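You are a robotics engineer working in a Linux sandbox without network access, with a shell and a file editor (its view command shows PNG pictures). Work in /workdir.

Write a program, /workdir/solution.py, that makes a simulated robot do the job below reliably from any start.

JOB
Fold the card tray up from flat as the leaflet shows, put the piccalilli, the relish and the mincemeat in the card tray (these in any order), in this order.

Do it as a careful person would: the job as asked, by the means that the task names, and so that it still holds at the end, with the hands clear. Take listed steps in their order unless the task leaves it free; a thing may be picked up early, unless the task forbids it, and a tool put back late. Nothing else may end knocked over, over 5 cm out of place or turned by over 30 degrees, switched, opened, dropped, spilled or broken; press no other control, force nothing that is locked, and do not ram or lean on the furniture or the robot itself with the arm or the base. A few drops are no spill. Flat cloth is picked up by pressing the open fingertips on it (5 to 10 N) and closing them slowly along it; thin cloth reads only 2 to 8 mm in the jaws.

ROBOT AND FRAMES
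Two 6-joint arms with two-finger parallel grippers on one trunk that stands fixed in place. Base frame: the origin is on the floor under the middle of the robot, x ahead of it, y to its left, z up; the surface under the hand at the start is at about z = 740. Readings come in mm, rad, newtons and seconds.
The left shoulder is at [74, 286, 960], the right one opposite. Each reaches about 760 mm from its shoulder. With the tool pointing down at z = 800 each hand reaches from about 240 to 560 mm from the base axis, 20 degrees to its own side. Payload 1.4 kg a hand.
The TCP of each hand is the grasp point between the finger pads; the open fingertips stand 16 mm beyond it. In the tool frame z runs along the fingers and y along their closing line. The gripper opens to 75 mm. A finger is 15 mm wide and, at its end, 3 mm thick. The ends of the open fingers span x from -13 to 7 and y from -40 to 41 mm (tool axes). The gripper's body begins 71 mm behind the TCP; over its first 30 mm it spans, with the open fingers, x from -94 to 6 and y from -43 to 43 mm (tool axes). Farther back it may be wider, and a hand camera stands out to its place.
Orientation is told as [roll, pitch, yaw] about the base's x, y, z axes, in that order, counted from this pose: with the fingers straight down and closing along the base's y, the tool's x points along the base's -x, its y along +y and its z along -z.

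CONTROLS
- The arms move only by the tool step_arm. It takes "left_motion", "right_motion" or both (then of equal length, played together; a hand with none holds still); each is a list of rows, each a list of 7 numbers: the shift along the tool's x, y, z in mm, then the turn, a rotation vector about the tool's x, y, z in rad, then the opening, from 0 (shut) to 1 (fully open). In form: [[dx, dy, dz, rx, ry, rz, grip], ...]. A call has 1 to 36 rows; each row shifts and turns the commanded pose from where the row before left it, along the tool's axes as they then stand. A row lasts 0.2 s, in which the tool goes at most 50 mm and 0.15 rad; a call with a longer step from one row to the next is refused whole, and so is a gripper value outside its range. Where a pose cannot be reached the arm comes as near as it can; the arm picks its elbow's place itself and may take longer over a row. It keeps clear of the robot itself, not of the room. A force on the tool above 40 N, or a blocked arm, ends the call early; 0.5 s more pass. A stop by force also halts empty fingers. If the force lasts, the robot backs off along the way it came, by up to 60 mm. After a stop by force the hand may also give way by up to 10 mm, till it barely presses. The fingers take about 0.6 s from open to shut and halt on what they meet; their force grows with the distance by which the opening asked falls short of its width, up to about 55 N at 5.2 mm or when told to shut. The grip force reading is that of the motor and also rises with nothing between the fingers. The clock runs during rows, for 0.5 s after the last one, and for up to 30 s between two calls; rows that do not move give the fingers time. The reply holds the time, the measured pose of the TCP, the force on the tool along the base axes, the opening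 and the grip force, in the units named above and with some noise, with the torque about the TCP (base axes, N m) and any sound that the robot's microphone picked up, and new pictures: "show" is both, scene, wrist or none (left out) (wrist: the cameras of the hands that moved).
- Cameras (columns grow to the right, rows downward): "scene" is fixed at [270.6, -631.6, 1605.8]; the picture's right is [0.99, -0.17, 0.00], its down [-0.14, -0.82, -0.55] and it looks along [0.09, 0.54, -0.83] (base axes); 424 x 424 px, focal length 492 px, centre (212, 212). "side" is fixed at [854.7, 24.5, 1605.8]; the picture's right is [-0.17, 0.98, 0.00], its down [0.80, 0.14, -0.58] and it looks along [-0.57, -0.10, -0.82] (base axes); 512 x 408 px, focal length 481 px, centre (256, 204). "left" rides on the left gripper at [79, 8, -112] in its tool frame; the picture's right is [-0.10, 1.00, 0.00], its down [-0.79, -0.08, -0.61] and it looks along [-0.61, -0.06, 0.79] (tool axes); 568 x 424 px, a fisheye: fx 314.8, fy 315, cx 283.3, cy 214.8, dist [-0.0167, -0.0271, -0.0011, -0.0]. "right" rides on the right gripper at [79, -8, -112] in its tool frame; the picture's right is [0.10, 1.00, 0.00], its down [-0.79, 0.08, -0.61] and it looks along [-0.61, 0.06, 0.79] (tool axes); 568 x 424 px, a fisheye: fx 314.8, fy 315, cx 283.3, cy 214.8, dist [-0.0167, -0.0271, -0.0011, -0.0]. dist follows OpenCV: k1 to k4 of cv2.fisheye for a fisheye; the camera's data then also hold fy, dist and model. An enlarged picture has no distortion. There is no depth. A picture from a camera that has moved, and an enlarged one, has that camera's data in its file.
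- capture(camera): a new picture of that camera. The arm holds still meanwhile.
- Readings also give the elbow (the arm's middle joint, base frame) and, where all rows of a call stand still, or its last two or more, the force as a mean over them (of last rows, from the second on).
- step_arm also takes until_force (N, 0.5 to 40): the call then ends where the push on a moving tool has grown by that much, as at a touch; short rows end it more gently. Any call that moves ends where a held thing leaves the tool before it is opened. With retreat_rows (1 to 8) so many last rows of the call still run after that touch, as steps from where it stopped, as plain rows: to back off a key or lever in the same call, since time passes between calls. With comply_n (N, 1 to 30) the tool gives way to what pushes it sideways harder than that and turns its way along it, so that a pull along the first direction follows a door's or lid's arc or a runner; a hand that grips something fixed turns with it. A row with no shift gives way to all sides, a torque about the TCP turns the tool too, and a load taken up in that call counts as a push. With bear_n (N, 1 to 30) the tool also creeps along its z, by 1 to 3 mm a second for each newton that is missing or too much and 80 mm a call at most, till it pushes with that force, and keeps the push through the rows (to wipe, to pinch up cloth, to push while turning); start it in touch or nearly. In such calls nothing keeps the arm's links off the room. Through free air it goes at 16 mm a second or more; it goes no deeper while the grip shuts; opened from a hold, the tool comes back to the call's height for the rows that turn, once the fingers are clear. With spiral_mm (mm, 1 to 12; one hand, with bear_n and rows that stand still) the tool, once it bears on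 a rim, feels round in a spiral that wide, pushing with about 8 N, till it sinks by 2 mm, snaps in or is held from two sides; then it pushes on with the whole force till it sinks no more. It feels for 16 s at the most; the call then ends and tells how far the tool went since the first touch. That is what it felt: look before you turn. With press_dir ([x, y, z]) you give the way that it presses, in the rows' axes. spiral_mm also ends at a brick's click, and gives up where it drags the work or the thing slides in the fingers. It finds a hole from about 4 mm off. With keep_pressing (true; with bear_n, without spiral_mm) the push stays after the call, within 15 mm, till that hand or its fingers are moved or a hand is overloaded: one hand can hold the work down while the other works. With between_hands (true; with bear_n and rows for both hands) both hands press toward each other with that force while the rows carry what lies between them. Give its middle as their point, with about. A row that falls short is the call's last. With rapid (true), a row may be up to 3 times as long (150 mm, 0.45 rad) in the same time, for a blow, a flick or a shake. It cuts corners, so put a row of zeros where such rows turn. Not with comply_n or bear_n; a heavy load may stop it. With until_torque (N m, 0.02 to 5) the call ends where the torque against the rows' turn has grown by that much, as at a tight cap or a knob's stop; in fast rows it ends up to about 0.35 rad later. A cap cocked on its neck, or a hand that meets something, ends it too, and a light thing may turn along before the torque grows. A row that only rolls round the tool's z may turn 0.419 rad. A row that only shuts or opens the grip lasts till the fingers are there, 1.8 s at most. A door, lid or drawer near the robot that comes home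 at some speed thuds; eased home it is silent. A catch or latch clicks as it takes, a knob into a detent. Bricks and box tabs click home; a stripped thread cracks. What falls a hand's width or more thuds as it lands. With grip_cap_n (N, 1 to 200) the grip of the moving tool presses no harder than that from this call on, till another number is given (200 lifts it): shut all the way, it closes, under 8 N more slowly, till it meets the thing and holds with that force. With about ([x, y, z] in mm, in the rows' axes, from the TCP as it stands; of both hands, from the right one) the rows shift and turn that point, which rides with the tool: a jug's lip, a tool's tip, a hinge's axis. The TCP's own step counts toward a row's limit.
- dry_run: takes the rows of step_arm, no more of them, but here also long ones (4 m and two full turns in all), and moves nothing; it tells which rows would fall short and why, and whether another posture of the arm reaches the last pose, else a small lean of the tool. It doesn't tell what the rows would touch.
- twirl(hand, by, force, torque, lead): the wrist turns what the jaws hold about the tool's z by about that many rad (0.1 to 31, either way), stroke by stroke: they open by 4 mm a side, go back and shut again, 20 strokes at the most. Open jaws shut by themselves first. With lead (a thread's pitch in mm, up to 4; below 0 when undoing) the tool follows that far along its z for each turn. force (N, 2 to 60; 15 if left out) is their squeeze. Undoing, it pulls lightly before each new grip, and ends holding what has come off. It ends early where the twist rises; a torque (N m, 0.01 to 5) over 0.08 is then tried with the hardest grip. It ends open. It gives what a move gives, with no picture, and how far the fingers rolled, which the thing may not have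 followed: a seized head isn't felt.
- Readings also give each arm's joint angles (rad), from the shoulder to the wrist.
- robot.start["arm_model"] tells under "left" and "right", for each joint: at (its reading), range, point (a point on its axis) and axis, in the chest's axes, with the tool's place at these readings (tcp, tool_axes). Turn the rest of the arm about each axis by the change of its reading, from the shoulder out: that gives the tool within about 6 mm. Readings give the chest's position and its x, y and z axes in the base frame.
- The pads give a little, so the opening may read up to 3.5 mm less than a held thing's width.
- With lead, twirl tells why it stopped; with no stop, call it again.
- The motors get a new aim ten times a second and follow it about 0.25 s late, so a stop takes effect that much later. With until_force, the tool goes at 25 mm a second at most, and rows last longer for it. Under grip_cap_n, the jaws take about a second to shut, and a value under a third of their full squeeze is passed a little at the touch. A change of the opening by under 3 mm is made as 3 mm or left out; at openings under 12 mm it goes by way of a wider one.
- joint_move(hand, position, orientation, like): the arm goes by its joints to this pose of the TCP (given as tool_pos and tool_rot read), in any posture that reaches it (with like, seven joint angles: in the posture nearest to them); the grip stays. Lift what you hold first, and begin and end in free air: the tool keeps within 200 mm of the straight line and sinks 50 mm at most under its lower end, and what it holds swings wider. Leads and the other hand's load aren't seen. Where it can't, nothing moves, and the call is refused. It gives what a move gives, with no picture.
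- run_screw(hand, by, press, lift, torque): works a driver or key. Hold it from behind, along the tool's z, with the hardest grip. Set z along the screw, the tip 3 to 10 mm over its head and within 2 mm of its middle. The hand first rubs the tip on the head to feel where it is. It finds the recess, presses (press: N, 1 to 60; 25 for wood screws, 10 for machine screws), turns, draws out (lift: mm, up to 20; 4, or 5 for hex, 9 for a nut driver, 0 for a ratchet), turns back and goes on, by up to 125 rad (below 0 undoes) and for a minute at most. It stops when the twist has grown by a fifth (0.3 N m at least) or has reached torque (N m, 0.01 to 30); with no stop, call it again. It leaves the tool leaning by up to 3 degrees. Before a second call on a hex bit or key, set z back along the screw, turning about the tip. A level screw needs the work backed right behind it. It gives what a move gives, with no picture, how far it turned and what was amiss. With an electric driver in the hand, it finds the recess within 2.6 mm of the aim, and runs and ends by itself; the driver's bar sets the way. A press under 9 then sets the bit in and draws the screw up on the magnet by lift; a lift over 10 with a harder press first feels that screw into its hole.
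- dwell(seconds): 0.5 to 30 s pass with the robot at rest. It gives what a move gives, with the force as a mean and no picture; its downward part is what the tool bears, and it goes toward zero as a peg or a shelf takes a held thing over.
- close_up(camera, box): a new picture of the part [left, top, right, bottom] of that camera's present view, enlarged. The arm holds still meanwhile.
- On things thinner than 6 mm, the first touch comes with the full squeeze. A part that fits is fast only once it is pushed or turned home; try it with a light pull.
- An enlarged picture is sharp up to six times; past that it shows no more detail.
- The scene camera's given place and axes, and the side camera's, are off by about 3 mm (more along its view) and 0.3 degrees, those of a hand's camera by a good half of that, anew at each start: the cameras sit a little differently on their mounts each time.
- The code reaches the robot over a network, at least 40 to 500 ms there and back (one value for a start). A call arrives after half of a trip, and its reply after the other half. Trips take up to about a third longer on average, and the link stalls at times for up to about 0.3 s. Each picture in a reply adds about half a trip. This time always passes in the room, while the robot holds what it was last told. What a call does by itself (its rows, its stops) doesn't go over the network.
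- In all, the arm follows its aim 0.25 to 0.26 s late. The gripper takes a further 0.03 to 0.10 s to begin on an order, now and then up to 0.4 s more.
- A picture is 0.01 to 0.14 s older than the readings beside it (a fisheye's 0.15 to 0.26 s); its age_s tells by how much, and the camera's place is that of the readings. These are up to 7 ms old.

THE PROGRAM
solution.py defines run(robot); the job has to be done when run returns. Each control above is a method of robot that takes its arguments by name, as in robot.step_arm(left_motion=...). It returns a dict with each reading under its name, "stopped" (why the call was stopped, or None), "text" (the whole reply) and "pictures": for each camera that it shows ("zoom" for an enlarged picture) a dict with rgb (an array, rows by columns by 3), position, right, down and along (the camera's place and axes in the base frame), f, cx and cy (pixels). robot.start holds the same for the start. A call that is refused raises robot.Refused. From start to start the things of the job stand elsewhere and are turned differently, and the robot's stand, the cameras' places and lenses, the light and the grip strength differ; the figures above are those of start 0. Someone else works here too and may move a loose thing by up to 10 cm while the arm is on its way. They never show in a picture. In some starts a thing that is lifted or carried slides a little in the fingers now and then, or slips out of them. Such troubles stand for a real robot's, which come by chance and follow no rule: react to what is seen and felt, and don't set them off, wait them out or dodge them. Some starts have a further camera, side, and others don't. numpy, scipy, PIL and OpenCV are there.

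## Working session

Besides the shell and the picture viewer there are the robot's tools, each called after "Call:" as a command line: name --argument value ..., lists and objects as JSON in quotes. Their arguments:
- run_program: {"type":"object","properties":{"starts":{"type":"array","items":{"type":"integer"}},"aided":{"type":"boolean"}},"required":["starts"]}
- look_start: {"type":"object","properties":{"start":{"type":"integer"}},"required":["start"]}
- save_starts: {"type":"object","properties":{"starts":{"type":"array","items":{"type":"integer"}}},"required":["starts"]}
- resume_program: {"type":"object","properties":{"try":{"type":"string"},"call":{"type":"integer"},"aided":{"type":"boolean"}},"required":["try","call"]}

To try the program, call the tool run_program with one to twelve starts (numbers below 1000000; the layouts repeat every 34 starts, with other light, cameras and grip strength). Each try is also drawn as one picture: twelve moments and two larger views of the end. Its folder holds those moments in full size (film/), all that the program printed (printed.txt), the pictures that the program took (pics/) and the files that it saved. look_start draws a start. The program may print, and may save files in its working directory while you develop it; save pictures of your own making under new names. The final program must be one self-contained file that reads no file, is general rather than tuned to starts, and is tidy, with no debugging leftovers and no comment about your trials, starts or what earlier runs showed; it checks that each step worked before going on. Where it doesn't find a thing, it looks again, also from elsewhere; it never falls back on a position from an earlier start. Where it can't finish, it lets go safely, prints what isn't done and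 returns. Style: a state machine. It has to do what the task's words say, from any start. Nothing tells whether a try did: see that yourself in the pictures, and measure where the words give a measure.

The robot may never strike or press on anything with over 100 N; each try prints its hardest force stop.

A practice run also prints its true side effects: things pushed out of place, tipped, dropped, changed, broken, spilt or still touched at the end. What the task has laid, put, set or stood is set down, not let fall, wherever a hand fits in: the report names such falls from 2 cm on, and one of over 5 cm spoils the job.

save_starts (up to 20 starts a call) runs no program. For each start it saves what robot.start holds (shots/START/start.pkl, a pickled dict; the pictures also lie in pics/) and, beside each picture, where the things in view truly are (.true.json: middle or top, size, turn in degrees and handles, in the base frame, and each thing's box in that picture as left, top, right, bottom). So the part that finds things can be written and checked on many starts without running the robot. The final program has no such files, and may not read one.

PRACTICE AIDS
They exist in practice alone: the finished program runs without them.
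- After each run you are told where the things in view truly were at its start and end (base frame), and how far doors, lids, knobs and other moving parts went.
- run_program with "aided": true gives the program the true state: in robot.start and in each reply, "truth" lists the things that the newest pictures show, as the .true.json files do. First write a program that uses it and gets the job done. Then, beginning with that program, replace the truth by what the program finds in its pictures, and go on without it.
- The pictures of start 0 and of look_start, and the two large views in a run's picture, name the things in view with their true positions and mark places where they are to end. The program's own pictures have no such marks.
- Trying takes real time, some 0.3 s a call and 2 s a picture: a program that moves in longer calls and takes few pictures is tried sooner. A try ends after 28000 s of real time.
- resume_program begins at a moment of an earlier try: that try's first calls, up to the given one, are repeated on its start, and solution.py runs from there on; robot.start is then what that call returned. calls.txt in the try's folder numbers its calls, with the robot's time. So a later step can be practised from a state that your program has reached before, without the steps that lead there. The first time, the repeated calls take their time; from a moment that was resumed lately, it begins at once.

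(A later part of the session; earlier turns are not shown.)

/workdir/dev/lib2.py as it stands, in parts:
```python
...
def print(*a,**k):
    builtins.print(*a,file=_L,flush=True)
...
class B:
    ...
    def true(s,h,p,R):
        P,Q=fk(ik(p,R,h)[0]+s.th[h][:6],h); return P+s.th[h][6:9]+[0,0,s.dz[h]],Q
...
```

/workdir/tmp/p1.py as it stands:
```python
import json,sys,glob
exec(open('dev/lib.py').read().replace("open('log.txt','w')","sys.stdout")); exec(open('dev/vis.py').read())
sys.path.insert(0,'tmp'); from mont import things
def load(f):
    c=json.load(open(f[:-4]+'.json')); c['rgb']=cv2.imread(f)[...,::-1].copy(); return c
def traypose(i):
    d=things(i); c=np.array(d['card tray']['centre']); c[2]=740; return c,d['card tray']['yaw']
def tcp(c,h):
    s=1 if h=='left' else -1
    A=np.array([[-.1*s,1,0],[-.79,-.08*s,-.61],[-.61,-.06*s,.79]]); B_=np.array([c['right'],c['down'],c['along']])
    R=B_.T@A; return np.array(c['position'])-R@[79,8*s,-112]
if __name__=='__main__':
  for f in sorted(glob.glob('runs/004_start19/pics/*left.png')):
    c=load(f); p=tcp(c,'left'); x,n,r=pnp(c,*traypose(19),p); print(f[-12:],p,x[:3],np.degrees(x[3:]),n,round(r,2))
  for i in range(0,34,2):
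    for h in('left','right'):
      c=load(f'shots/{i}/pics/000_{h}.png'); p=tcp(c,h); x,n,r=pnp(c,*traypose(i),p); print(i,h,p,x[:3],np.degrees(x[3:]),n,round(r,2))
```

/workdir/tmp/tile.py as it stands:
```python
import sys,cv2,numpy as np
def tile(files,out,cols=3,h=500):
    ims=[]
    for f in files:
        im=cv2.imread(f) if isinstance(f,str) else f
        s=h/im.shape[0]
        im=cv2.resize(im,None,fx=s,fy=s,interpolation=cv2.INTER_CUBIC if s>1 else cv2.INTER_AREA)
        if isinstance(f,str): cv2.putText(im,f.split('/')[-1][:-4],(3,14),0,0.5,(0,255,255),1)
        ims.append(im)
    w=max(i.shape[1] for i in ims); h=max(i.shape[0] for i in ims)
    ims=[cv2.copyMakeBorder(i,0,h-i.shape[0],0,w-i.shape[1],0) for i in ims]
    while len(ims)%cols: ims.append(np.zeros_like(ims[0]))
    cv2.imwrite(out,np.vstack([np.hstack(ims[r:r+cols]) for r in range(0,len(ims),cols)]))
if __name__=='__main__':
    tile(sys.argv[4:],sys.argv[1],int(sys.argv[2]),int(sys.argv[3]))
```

```bash
cd /workdir; cat dev/lib2.py; cat dev/e11.py; cat dev/cal2.py
```

```text
import numpy as np, cv2, pickle, builtins
from scipy.spatial.transform import Rotation as Rot
np.set_printoptions(precision=1,suppress=True,linewidth=170)
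_L=open('log.txt','w')
def print(*a,**k):
    builtins.print(*a,file=_L,flush=True)
REC=[]
R0=np.diag([-1.,1.,-1.])
A=lambda *x:np.array(x,float)
def rv(v): return cv2.Rodrigues(np.array(v,float))[0]
def rx(d): return rv([np.radians(d),0,0])
def ry(d): return rv([0,np.radians(d),0])
def rz(d): return rv([0,0,np.radians(d)])
def logr(R): return Rot.from_matrix(R).as_rotvec()
def pose(r,h): return np.array(r[h+'_tool_pos'],float),Rot.from_euler('xyz',r[h+'_tool_rot']).as_matrix()@R0
SIDE={'left':1,'right':-1}
LO=np.array([-2.58,-1.536,0.035,-1.536,-1.536,-2.059]);HI=np.array([2.58,2.059,3.054,1.536,1.536,2.059])
FORE=np.hypot(60,245);BEND=np.arctan2(60,245)
def fk(q,h):
    a,b,c=q[1],q[1]+q[2]-BEND,q[1]+q[2]+q[3]
    r=20+264*np.sin(a)+FORE*np.sin(b)+74*np.sin(c); z=960+264*np.cos(a)+FORE*np.cos(b)+74*np.cos(c)
    R=rv([0,0,q[0]])@rv([0,c,0])@rv([q[4],0,0])@rv([0,0,q[5]])
    return A(60+r*np.cos(q[0]),300*SIDE[h]+r*np.sin(q[0]),z)+R@[44,0,166.3],R
def ik(p,R,h):
    w=p-R@[44,0,166.3]-[60,300*SIDE[h],960]; q0=np.arctan2(w[1],w[0]); M=rv([0,0,-q0])@R
    q4=np.arcsin(np.clip(-M[1,2],-1,1)); c=np.arctan2(M[0,2],M[2,2])%(2*np.pi); q5=np.arctan2(M[1,0],M[1,1])
    r=np.hypot(w[0],w[1])-20-74*np.sin(c); z=w[2]-74*np.cos(c); d=np.hypot(r,z)
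    e=np.arccos(np.clip((d*d-264**2-FORE**2)/(2*264*FORE),-1,1)); a=np.arctan2(r,z)-np.arctan2(FORE*np.sin(e),264+FORE*np.cos(e))
    q=A(q0,a,e+BEND,c-a-e-BEND,q4,q5)
    return q,min((q-LO).min(),(HI-q).min(),(264+FORE-d)/100)
def proj(P,c):
    q=(np.asarray(P,float)-np.array(c['position']))@np.array([c['right'],c['down'],c['along']]).T
    if c.get('model')=='fisheye':
        r=np.hypot(q[...,0],q[...,1])+1e-9; t=np.arctan2(r,q[...,2]); k=c['dist']
        d=t*(1+k[0]*t**2+k[1]*t**4+k[2]*t**6+k[3]*t**8)/r
        return np.stack([c['cx']+c['f']*q[...,0]*d,c['cy']+c['fy']*q[...,1]*d],-1)
    return np.stack([c['cx']+c['f']*q[...,0]/q[...,2],c['cy']+c['f']*q[...,1]/q[...,2]],-1)
def mount(h):
    s=SIDE[h]
    return A(79,8*s,-112),Rot.from_matrix([[-0.0975*s,-0.7867,-0.6096],[0.9952,-0.077*s,-0.0597*s],[0,-0.6125,0.7904]]).as_matrix()

KQ=A(300,380,330,10,11,8)*1000
TIP=A(0,0,16)
def jac(q,h):
    p,R=fk(q,h); J=np.zeros((6,6))
    for i in range(6):
        p1,R1=fk(q+1e-5*np.eye(6)[i],h); J[:,i]=np.r_[p1-p,logr(R1@R.T)]/1e-5
    return J
class W:
    """waypoint: tool point `tip` at p (tray frame), orientation R, opening g mm, force F at tip, torque M (N mm)"""
    def __init__(s,p=None,R=None,g=None,n=1,tip=None,F=None,M=None): s.p,s.R,s.g,s.n,s.tip,s.F,s.M=p,R,g,n,tip,F,M
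def hold(n=2,g=None): return W(n=n,g=g,F='keep')
class B:
    def __init__(s,robot,cal=None,dz=(0,0)):
        s.robot=robot; s.r=robot.start; res=s.r.get('t',1)>0
        if res: s.r=robot.dwell(seconds=.5)
        s.cmd={h:pose(s.r,h) for h in SIDE}; s.dz=dict(zip(SIDE,dz))
        s.g={h:min(75,s.r[h+'_width']) for h in SIDE}; s.truth={}; s.th=cal or {h:np.zeros(15) for h in SIDE}
        s.note(s.r); s.C=A(0,0,740); s.T=np.eye(3); s.cams=dict(robot.start.get('pictures') or {})
        s.goal={h:s.true(h,*s.cmd[h]) for h in SIDE}; s.load={h:np.zeros(6) for h in SIDE}; s.tip={h:TIP for h in SIDE}
        if res:
            for c in('scene','side'): r=robot.capture(camera=c); s.note(r); s.cams.update(r['pictures'])
    def frame(s):
        t=s.truth['card tray']; s.C=A(*t['centre'][:2],740); s.T=rz(t['yaw']%180-90); s.flip=t['yaw']>0
    def note(s,r):
        if 'left_tool_pos' in r: s.r=r
        for x in r.get('truth') or []: s.truth[x['name']]=x
    def true(s,h,p,R):
        P,Q=fk(ik(p,R,h)[0]+s.th[h][:6],h); return P+s.th[h][6:9]+[0,0,s.dz[h]],Q
    def read(s,h,P,Q,w):
        q,m=ik(P-s.th[h][6:9]-[0,0,s.dz[h]]+.2*w[:3],Q,h); q=q-s.th[h][:6]
        if w.any(): q=q+jac(q,h).T@w/KQ
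        m=min(m+.03,(q-LO).min(),(HI-q).min())
        if m<0.0: print('   LIMIT',h,P,np.degrees(q),round(m,2)); raise SystemExit
        return fk(q,h)
    def now(s,h,tip=TIP,goal=False):
        P,Q=s.goal[h] if goal else s.true(h,*pose(s.r,h)); return s.T.T@(P+Q@tip-s.C),s.T.T@Q
    def rows(s,h,ways,step):
        p,R=s.cmd[h]; g=s.g[h]; out=[]; P,Q=s.goal[h]; w0=s.load[h]
        for w in ways:
            keep=isinstance(w.F,str)
            tip=s.tip[h] if keep else TIP if w.tip is None else A(*w.tip); G=g if w.g is None else w.g; s.tip[h]=tip
            t0=P+Q@tip; t1=t0 if w.p is None else s.C+s.T@A(*w.p); Q1=Q if w.R is None else s.T@w.R; a=logr(Q.T@Q1)
            if keep: w1=w0
            else:
                F=np.zeros(3) if w.F is None else s.T@A(*w.F); w1=np.r_[F,np.cross(Q1@tip,F)+(0 if w.M is None else s.T@A(*w.M))]
            e=s.read(h,t1-Q1@tip,Q1,w1)
            n=int(max(w.n,np.ceil(np.linalg.norm(e[0]-p)/step),np.ceil(np.linalg.norm(t1-t0)/step),np.ceil(np.linalg.norm(logr(R.T@e[1]))/.11)))
            for k in range(1,n+1):
                Qk=Q@rv(a*k/n); Pk=t0+(t1-t0)*k/n-Qk@tip; wk=w0+(w1-w0)*k/n; p1,R1=s.read(h,Pk,Qk,wk)
                out.append(([float(x) for x in(*(R.T@(p1-p)),*logr(R.T@R1),np.clip((g+(G-g)*k/n)/75,0,1))],(p1,R1),(Pk,Qk),wk)); p,R=p1,R1
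            P,Q,g,w0=Pk,Qk,G,w1
        return out
    def go(s,left=None,right=None,step=30,tag='',**kw):
        rows={h:s.rows(h,w,step) for h,w in(('left',left),('right',right)) if w}
        n=max(map(len,rows.values()))
        for h,v in rows.items(): v+=[([0,0,0,0,0,0,v[-1][0][6]],*v[-1][1:])]*(n-len(v))
        for i in range(0,n,36):
            r=s.robot.step_arm(**{h+'_motion':[x[0] for x in v[i:i+36]] for h,v in rows.items()},**kw); s.note(r)
            short='out of reach' in r['text']
            if r['stopped'] or short: break
        for h,v in rows.items():
            _,s.cmd[h],s.goal[h],s.load[h]=v[-1]; s.g[h]=v[-1][0][6]*75
            p,R=s.now(h,s.tip[h]); c,Q=s.now(h,s.tip[h],True)
            if tag or r['stopped']: print(tag,h[0],'p',p,'e',p-c,'ea',np.degrees(logr(R@Q.T)),'F',np.round(s.T.T@r[h+'_wrist_force']),'w',r[h+'_width'],'gf',r[h+'_grip_force'],(r['stopped'] or '')[:60])
            if r['stopped'] or short: s.cmd[h]=pose(r,h); s.goal[h]=s.true(h,*s.cmd[h]); s.load[h]=np.zeros(6)
        x=[l[:150] for l in r['text'].split('\n') if not l.startswith(('stops so','t:','left_','right_','chest','left joints','right joints','stopped'))]
        if x: print('  TEXT',x)
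        if short: raise SystemExit
        return r
    def state(s,tag=''):
        t=s.truth['card tray']; f={'f':'b','b':'f','l':'r','r':'l'} if s.flip else {}
        print('  ==',tag,' '.join(''.join(f.get(w[0],w[0]) for w in n.split()[2:])+'='+str(round(x['now'])) for n,x in sorted(s.truth.items()) if 'now' in x and abs(x['now'])>.5),np.round(s.T.T@(t['centre']-s.C)),t['yaw'],t['tilt'])
    def see(s,cam,tag=''):
        r=s.robot.capture(camera=cam); s.note(r); s.state(tag); return r
    def zoom(s,cam='side',at=(0,0,20),half=230,tag=''):
        c=s.cams[cam]; P=s.C+s.T@A(*at); m=proj(P,c); w=half*c['f']/np.linalg.norm(P-c['position']); H,W=c['rgb'].shape[:2]
        r=s.robot.close_up(camera=cam,box=[int(max(0,m[0]-w)),int(max(0,m[1]-w)),int(min(W,m[0]+w)),int(min(H,m[1]+w))]); s.note(r); s.state(tag)
        return r
def cs(a): return np.cos(np.radians(a)),np.sin(np.radians(a))
def ang(b,n):
    if b.flip: n=' '.join({'front':'back','back':'front','left':'right','right':'left'}.get(w,w) for w in n.split())
    return b.truth['card tray '+n]['now']
def run(robot):
    b=B(robot,CAL,(2,3)); b.frame()
    RB={h:rx(-15*s)@rz(-90*s)@R0 for h,s in SIDE.items()}
    def G(f,**k): return b.go(**{h:f(h,SIDE[h]) for h in SIDE},**k)
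    def st(t): b.see('right',t); return ang(b,'back wall')
    b.go(right=[W((70,-95,90),RB['right'],75)]); b.go(left=[W((70,95,90),RB['left'],75)])
    a=st('')
    for rnd in range(3):
        b.frame(); xe=56.5+48.5*cs(a)[0]+3*cs(a)[1]; xi=xe+3-75
        wd=lambda h:b.r[h+'_width']
        def at(h,s,ph,w,g,P=22,lift=0,n=4): return W((xi,95*s,3+3*cs(ph)[1]),ry(-ph)@RB[h],g,n,(7,-s*w/2,16),(0,0,-P+lift),(0,-lift*w,0))
        up=lambda h,s,z,ph=0:W((xi,95*s,z),ry(-ph)@RB[h],75,3,(7,-s*37.5,16))
        G(lambda h,s:[up(h,s,60),up(h,s,8),at(h,s,0,75,75,20),hold()],tag='touch')
        G(lambda h,s:[hold(1,20),hold(8)],grip_cap_n=8)
        for ph in(8,16,24,30,35):
            G(lambda h,s:[at(h,s,ph,wd(h),15,22,3),hold()],tag=f'ph{ph}'); a=st(ph)
            if a>100: break
        G(lambda h,s:[hold(4,75),up(h,s,15,10),up(h,s,70)]); a=st('rel')
        if a>58: break
    b.zoom('scene',(0,0,20),200)
CAL={h:np.array(v) for h,v in {'left': [-0.01, 0.0072, -0.0037, 0.1093, -0.0281, 0.0005, 23.1062, -0.5155, -6.6707, 0.5209, 0.6525, -2.9151, -0.0001, -0.0043, -0.0002], 'right': [-0.0024, -0.0048, 0.0145, -0.0756, -0.0034, 0.0028, -14.6687, -0.3514, -2.1094, 0.9548, -0.7604, -5.3515, -0.0013, -0.0019, 0.0002]}.items()}
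```

```bash
cd /workdir; ls; ls dev tmp runs; cat tmp/show.sh; cat tmp/fing.py; cat dev/vis.py
```

```text
dev
pics
runs
shots
solution.py
start0
tmp
dev:
cal16.py
cal2.py
e1.py
e10.py
e11.py
e12.py
e2.py
e3.py
e4.py
e5.py
e6.py
e7.py
e8.py
e9.py
lib.py
lib2.py
vis.py

runs:
003_start0
004_start19
005_start16
006_start16
006_start2
007_start16
008_start16
009_start16
010_start16
011_start2
012_start2
013_start16
014_start16
015_start16
016_start16
017_start16
018_start16
019_start16
020_start16
021_start16
022_start2
023_start2
024_start2

tmp:
a.png
comp.py
fing.py
geo.py
kin.py
m0.png
m1.png
m2.png
mkcal.py
mont.py
p1.py
p2.py
p3.py
p4.py
show.sh
tile.py
tips.py
top.py
#!/bin/bash
# usage: show.sh [npics] [cols] [h]
d=$(ls -d /workdir/runs/* | tail -1); cd /workdir; echo $d
grep -v "^ [lr] p" $d/log.txt | cut -c1-170 | tail -${4:-70}; tail -5 $d/printed.txt
python3 tmp/tile.py tmp/a.png ${2:-4} ${3:-360} $(ls $d/pics/*.png | grep -v '/000_' | tail -${1:-12})
import pickle,glob,numpy as np,cv2,sys
sys.path.insert(0,'tmp'); from tile import tile
exec(open('dev/lib.py').read().replace("open('log.txt','w')","__import__('sys').stdout"))
ims=[]
for f in sorted(glob.glob('runs/005_start16/v*.pkl')):
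    p,R,c,ax=pickle.load(open(f,'rb'))
    S=3
    A,Z=np.meshgrid(np.arange(-130,130,1/S),np.arange(-170,40,1/S))
    P=p+A[...,None]*R[:,1-ax]+Z[...,None]*R[:,2]
    m=proj(P,c).astype(np.float32)
    o=cv2.remap(c['rgb'][...,::-1],m[...,0],m[...,1],cv2.INTER_CUBIC)
    o=(255*(o/255.)**.55).astype(np.uint8)
    g=o.copy()
    for a in range(-120,130,20): cv2.line(g,((a+130)*S,0),((a+130)*S,700),(0,255,255) if a==0 else (255,200,0)); cv2.putText(o,str(a),((a+130)*S-10,625),0,.4,(0,0,255))
    for z in range(-160,40,20): cv2.line(g,(0,(z+170)*S),(800,(z+170)*S),(0,255,255) if z==0 else (255,200,0)); cv2.putText(o,str(z),(0,(z+170)*S),0,.4,(0,0,255))
    ims.append(cv2.addWeighted(o,.75,g,.25,0))
tile(ims,'tmp/a.png',2,630)
from scipy import ndimage as ndi
from scipy.optimize import least_squares
QUART=[(0,105),(110,105),(110,102.5),(137,101),(162,87),(162,64),(158,60),None,(161.3,58.3),(161.3,54),(214.2,51.3),(214.2,41),None,(214.2,19),(214.2,0)]
def outline(step=5):
    P=[];N=[]
    for su in(1,-1):
        for sv in(1,-1):
            for a,b in zip(QUART,QUART[1:]):
                if a is None or b is None: continue
                a=np.array(a,float);b=np.array(b,float);L=np.linalg.norm(b-a)
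                if L<8: continue
                d=(b-a)/L;n=np.array([-d[1],d[0]])
                for t in np.linspace(3,L-3,int(L/step)):
                    P.append([*((a+d*t)*[su,sv]),1]);N.append([*(n*[su,sv]),0])
    return np.array(P),np.array(N)
OP,ON=outline()
def greenness(rgb):
    f=rgb.astype(np.float32)
    return (f[...,1]-f[...,0])/(f[...,1]+f[...,0]+12)
def camT(c,x,pivot=None):
    R=rv(x[3:]); p=np.array(c['position'],float); pv=p if pivot is None else pivot
    d=dict(c); d['position']=pv+R@(p-pv)+x[:3]
    for k in('right','down','along'): d[k]=R@np.array(c[k])
    return d
def samp(im,m): return ndi.map_coordinates(im,[m[...,1]-.5,m[...,0]-.5],order=1,cval=np.nan)
def edges(c,P,N,reach):
    f=c['rgb'].astype(np.float32); G=f[...,1]-f[...,0]; g=greenness(c['rgb'])
    m=proj(P,c); t=proj(P+np.cross([0,0,1],N),c)-m; n=np.stack([t[:,1],-t[:,0]],1); n/=np.linalg.norm(n,axis=1)[:,None]
    n*=np.sign(((proj(P+N,c)-m)*n).sum(1))[:,None]
    s=np.arange(-reach-3,reach+3.01,.5); pts=m[:,None]+s[None,:,None]*n[:,None]
    v=samp(G,pts); w=samp(g,pts)
    d=v[:,2:-10]*0
    ok=(w[:,:-12]>.06)&(w[:,12:]<-.04)
    d=np.nan_to_num(v[:,4:-8]-v[:,8:-4])*ok
    k=d.argmax(1); i=np.arange(len(k)); good=(d[i,k]>3)&(k>0)&(k<d.shape[1]-1); k=np.clip(k,1,d.shape[1]-2)
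    a,b,e=d[i,k-1],d[i,k],d[i,k+1]; off=s[6+k]+.5*np.clip(.5*(a-e)/(a-2*b+e-1e-6),-1,1)
    return m+off[:,None]*n,n,good
def pnp(c,centre,yaw,pivot,x0=None):
    P=OP@rz(yaw).T+centre; N=ON@rz(yaw).T; x=np.zeros(6) if x0 is None else x0
    for reach in(40,25,12,6,3,3):
        e,n,ok=edges(camT(c,x,pivot),P,N,reach)
        f=lambda x:np.r_[((proj(P[ok],camT(c,x,pivot))-e[ok])*n[ok]).sum(1),x[:3]/20,x[3:]/.1]
        x=least_squares(f,x,loss='cauchy',f_scale=max(.5,reach/6),x_scale=[1,1,1,.005,.005,.005]).x
    r=f(x)[:-6]
    return x,ok.sum(),np.median(np.abs(r))
```

View /workdir/start0/pics/000_side.png

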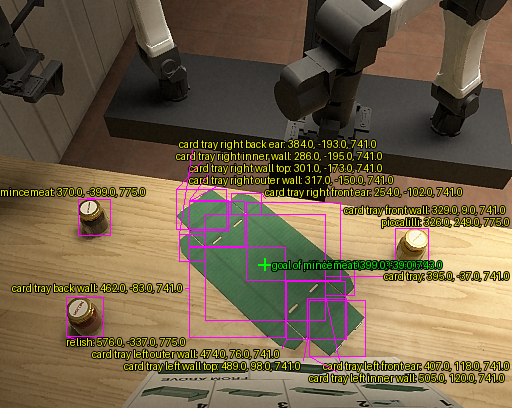

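```bash
cd /workdir; python3 tmp/fing.py; ls runs/024_start2; cat dev/e12.py; cat dev/e7.py
```

```text
calls.txt
film
film.png
log.txt
pics
printed.txt
solution.py
def run(robot):
    b=B(robot,CAL,(3,5)); b.frame()
    h='right'; G=lambda *w,**k:b.go(**{h:list(w)},**k)
    def slide(name,R,tip,p,g=0,P=10,fs=(2,3,4,5,6,7,8,10,12,14)):
        b.frame(); p=A(*p); G(W(p+[0,0,70],R,g,1,tip),W(p+[0,0,6],R,g,3,tip),W(p,R,g,5,tip,(0,0,-P)),hold())
        out=[]; p0=b.now(h,tip)[0]
        for f in fs:
            G(W(p,R,g,3,tip,(0,f,-P)),hold()); q=b.now(h,tip)[0]; F=b.r[h+'_wrist_force']; out.append((round(q[1]-p0[1]),round(-F[1]),round(F[2])))
            if q[1]-p0[1]>14: break
        print(name,*out); G(W(q,R,g,4,tip),W(q+[0,0,70],R,g,2,tip)); b.see('right')
    b.go(left=[W((-50,200,200),R0,0)])
    slide('card',R0,(0,0,16),(0,-60,3),P=20,fs=(4,6,8,10,12,14,16,18))
    b.frame(); RL=ry(-10)@R0
    b.go(left=[W((0,120,70),RL,0),W((0,120,8),n=3),W((0,120,3),n=4,F=(0,-4,-28)),hold()],tag='hold')
    slide('flat',R0,(0,0,16),(0,-80,3))
    slide('lean+x',ry(-25)@R0,(7,0,16),(0,-80,3))
    for t in(12,30): slide(f'tilt{t}',ry(-t)@rz(90)@R0,(0,-3,16),(0,-100,3))
    slide('padcorner',ry(-20)@rz(90)@R0,(0,15,16),(0,-100,3),30)
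def run(robot):
    b=B(robot,CAL); b.frame(); b.dz={'left':6,'right':7.5}
    h='right'; RB=rz(90)@R0; Y=-20
    G=lambda *w,**k:b.go(**{h:list(w)},**k)
    def Z():
        b.note(robot.capture(camera=h)); return ang(b,'back wall')
    def st(ph):
        a=Z(); W=b.r[h+'_width']
        print('ph',ph,'wall',a,'lift',round(48.5*cs(a)[1],1),'tipz',round(b.now(h,(0,-W/2,16))[0][2],1),'in',b.now(h,(0,W/2,16))[0],'w',W,'gf',b.r[h+'_grip_force'],'Ty',b.r[h+'_wrist_torque'][1],'F',b.r[h+'_wrist_force'])
        return W
    b.go(left=[((-100,300,220),R0,0)],right=[((70,Y,120),RB,1)])
    for cap,press,t0 in((10,14,2.5),(16,18,2.5),(12,14,3.2)):
        b.frame(); RB=rz(90)@R0
        G(((70.5,Y,20),ry(t0)@RB,1,3),((70.5,Y,-press),None,1,6),(None,None,1,2),tag='touch'); st('t')
        G((None,None,.5,1),(None,None,.5,8),grip_cap_n=cap,tag='shut'); w=st('s')
        if w>56:
            i=b.now(h,(0,w/2,16))[0]; i[1]=Y; i[2]=1-press
            for ph in(-1.5,-.5,1,3,6,9,12,15,18,21,24,28,32):
                G((i,ry(-ph)@RB,.5,3,(0,w/2,16)),(None,None,None,2))
                W=st(ph)
                if W<42: break
                w=W
        G((None,None,1,4),((70.5,Y,40),RB,1,3)); print('after',Z())
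```

View /workdir/tmp/a.png

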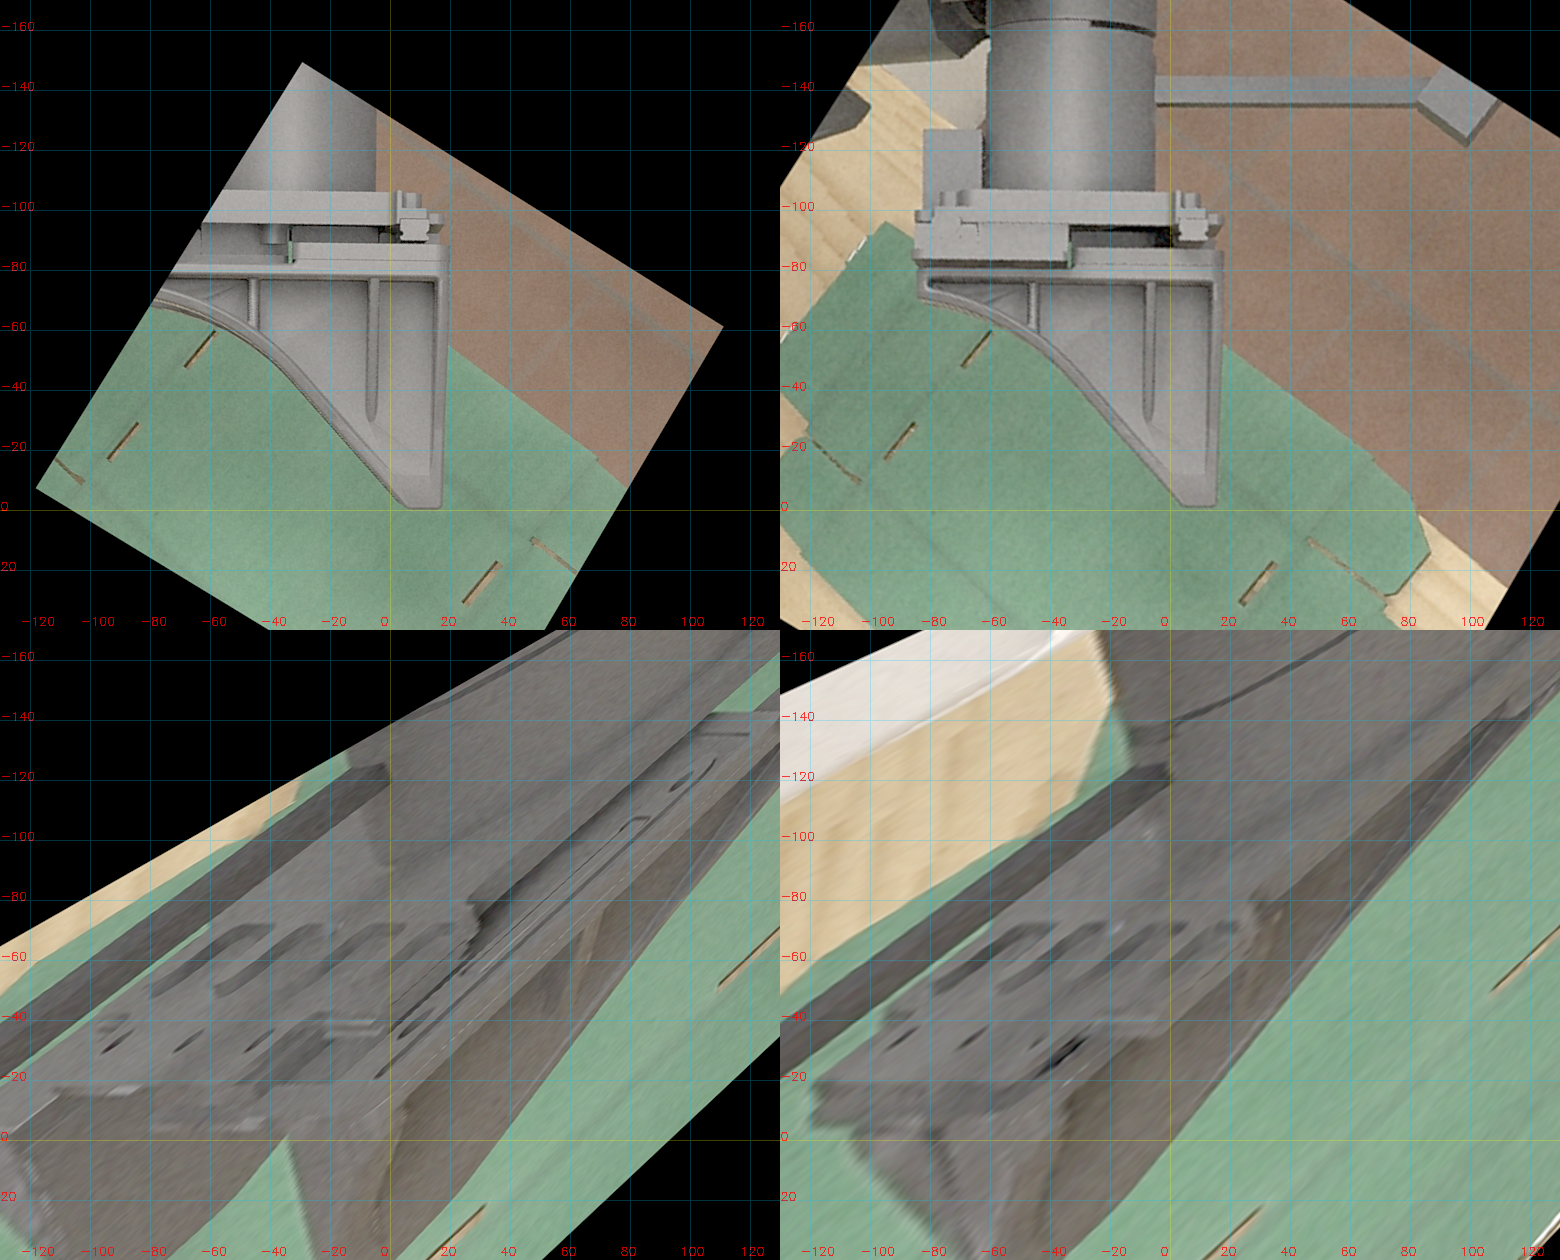

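```bash
cd /workdir; cat tmp/top.py; cat tmp/mont.py; python3 -c "
import sys; sys.path.insert(0,'tmp')
import json
d=json.load(open('shots/2/pics/000_side.true.json')) if __import__('os').path.exists('shots/2/pics/000_side.true.json') else None
print(json.dumps(d)[:2500])
"; ls shots/2/pics
```

```text
import sys
exec(open('tmp/p1.py').read().split("if __name__")[0])
from tile import tile
ims=[]
for i in range(34):
    s=pickle.load(open(f'shots/{i}/start.pkl','rb')); d=things(i)
    X,Y=np.meshgrid(np.arange(800,120,-3.),np.arange(560,-480,-3.),indexing='ij'); P=np.stack([X,Y,X*0+740],-1)
    best=None
    for n in('scene','side'):
        c=s['pictures'][n]; m=proj(P,c).astype(np.float32); o=cv2.remap(c['rgb'][...,::-1],m[...,0],m[...,1],cv2.INTER_LINEAR)
        f=o.astype(float); sc=ndi.gaussian_filter(f.max(2)-f.min(2),2)
        if best is None: best,bs=o,sc
        else: best=np.where((sc>bs)[...,None],o,best)
    best=np.ascontiguousarray(best)
    for x in(200,300,400,500,600): cv2.line(best,(0,(800-x)//3),(347,(800-x)//3),(255,0,0) if x==300 else (120,120,120))
    cv2.putText(best,str(i),(3,16),0,.6,(0,255,255),2); ims.append(best)
    if 'leaflet' in d: print(i,d['leaflet'])
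tile(ims,'tmp/a.png',6,227)
import pickle,json,numpy as np,cv2,glob
def things(i):
    d={}
    for f in glob.glob(f'shots/{i}/pics/*.true.json'):
        for t in json.load(open(f))['things']: d[t['name']]=t
    return d
if __name__=='__main__':
  ims=[]
  for i in range(34):
    s=pickle.load(open(f'shots/{i}/start.pkl','rb'))
    d=things(i)
    print(i,list(s['pictures']),[ (n[:10],d[n]['centre'],d[n]['size'],d[n]['yaw']) if n=='card tray' else (n[:3],d[n]['centre'][:2],d[n]['size'][1:]) for n in ['card tray','piccalilli','relish','mincemeat'] if n in d], [n for n in d if not n.startswith('card tray') and n not in ('piccalilli','relish','mincemeat')])
    im=s['pictures']['scene']['rgb'].copy()
    im=cv2.resize(im,(424,424))
    cv2.putText(im,str(i),(5,25),0,1,(255,255,0),2)
    ims.append(im)
  while len(ims)%12: ims.append(np.zeros_like(ims[0]))
  for k in range(3):
    m=np.vstack([np.hstack(ims[k*12+r*4:k*12+r*4+4]) for r in range(3)])
    cv2.imwrite(f'tmp/m{k}.png',m[...,::-1])
{"time_s": 0.0, "things": [{"name": "card tray", "centre": [433.0, -54.0, 741.0], "size": [226.0, 113.0, 3.0], "yaw": 94.0, "tilt": 0, "foot_top_z": [740.0, 743.0], "box": [195, 186, 301, 270]}, {"name": "piccalilli", "centre": [446.0, 307.0, 775.0], "size": [52.0, 52.0, 70.0], "yaw": -116.0, "tilt": 0, "foot_top_z": [740.0, 810.0], "box": [327, 326, 364, 380]}, {"name": "card tray inside", "top": [429.0, -54.0, 743.0], "size": [182.0, 86.0], "yaw": 94.0}, {"name": "relish", "centre": [494.0, -391.0, 775.0], "size": [52.0, 52.0, 70.0], "yaw": -99.0, "tilt": 0, "foot_top_z": [740.0, 810.0], "box": [147, 121, 171, 156]}, {"name": "mincemeat", "centre": [315.0, -364.0, 775.0], "size": [52.0, 52.0, 70.0], "yaw": -59.0, "tilt": 0, "foot_top_z": [740.0, 810.0], "box": [221, 109, 243, 143]},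 {"name": "card tray right back ear", "centre": [345.0, 75.0, 741.0], "handles": [[348.0, 95.0, 741.0]], "moves": "turns", "axis": [1.0, 0.07, 0.0], "pivot": [345.0, 50.0, 741.0], "now": -0.0, "shut_open": [90.0, 0.0], "box": [301, 238, 329, 262]}, {"name": "card tray back wall", "centre": [353.0, -60.0, 741.0], "moves": "turns", "axis": [-0.07, 1.0, 0.0], "pivot": [377.0, -58.0, 741.0], "now": -0.0, "shut_open": [90.0, 0.0], "box": [243, 180, 320, 247]}, {"name": "card tray right outer wall", "centre": [424.0, 83.0, 741.0], "moves": "turns", "axis": [1.0, 0.07, 0.0], "pivot": [426.0, 59.0, 741.0], "now": 0.0, "shut_open": [90.0, 0.0], "box": [250, 247, 317, 288]}, {"name": "card tray right wall top", "centre": [422.0, 110.0, 741.0], "moves": "turns", "axis": [1.0, 0.07, 0.0], "pivot": [422.0, 107.0, 741.0], "now": -0.0, "shut_open": [90.0, 0.0], "box": [266, 263, 317, 288]}, {"name": "card tray right inner wall", "centre": [420.0, 137.0, 741.0], "handles": [[419.0, 153.0, 741.0]], "moves": "turns", "axis": [1.0, 0.07, 0.0], "pivot": [422.0, 114.0, 741.0], "now": -0.0, "shut_open": [90.0, 0.0], "box": [267, 266, 331, 306]}, {"name": "card tray left back ear", "centre": [363.0, -194.0, 741.0], "handles": [[369.0, -213.0, 741.0]], "moves": "turns", "axis": [-1.0, -0.07, 0.0], "pivot": [360.0, -169.0, 741.0], "now": 0.0, "shut_open": [90.0, 0.0], "box": [233, 171, 260, 187]}, {"name": "card tray left inner wall", "centre": [446.0, -245.0, 741.0], "handles": [[447.0, -261.0, 741.0]], "moves": "turns", "axis": [-1.0, -0.07, 0.0], "pivot": [445.0, -222.0, 741.0], "now": -0.0, "shut_open": [90.0, 0.0], "box": [177, 165, 227, 189]}, {"name": "card tray right front ear", "centre": [503
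000_left.json
000_left.png
000_left.true.json
000_right.json
000_right.png
000_right.true.json
000_scene.json
000_scene.png
000_scene.true.json
000_side.json
000_side.png
000_side.true.json
```

```bash
cd /workdir; python3 tmp/top.py >/dev/null 2>&1; python3 -c "
import cv2; im=cv2.imread('tmp/a.png'); print(im.shape)"
```

```text
(1362, 2082, 3)
```

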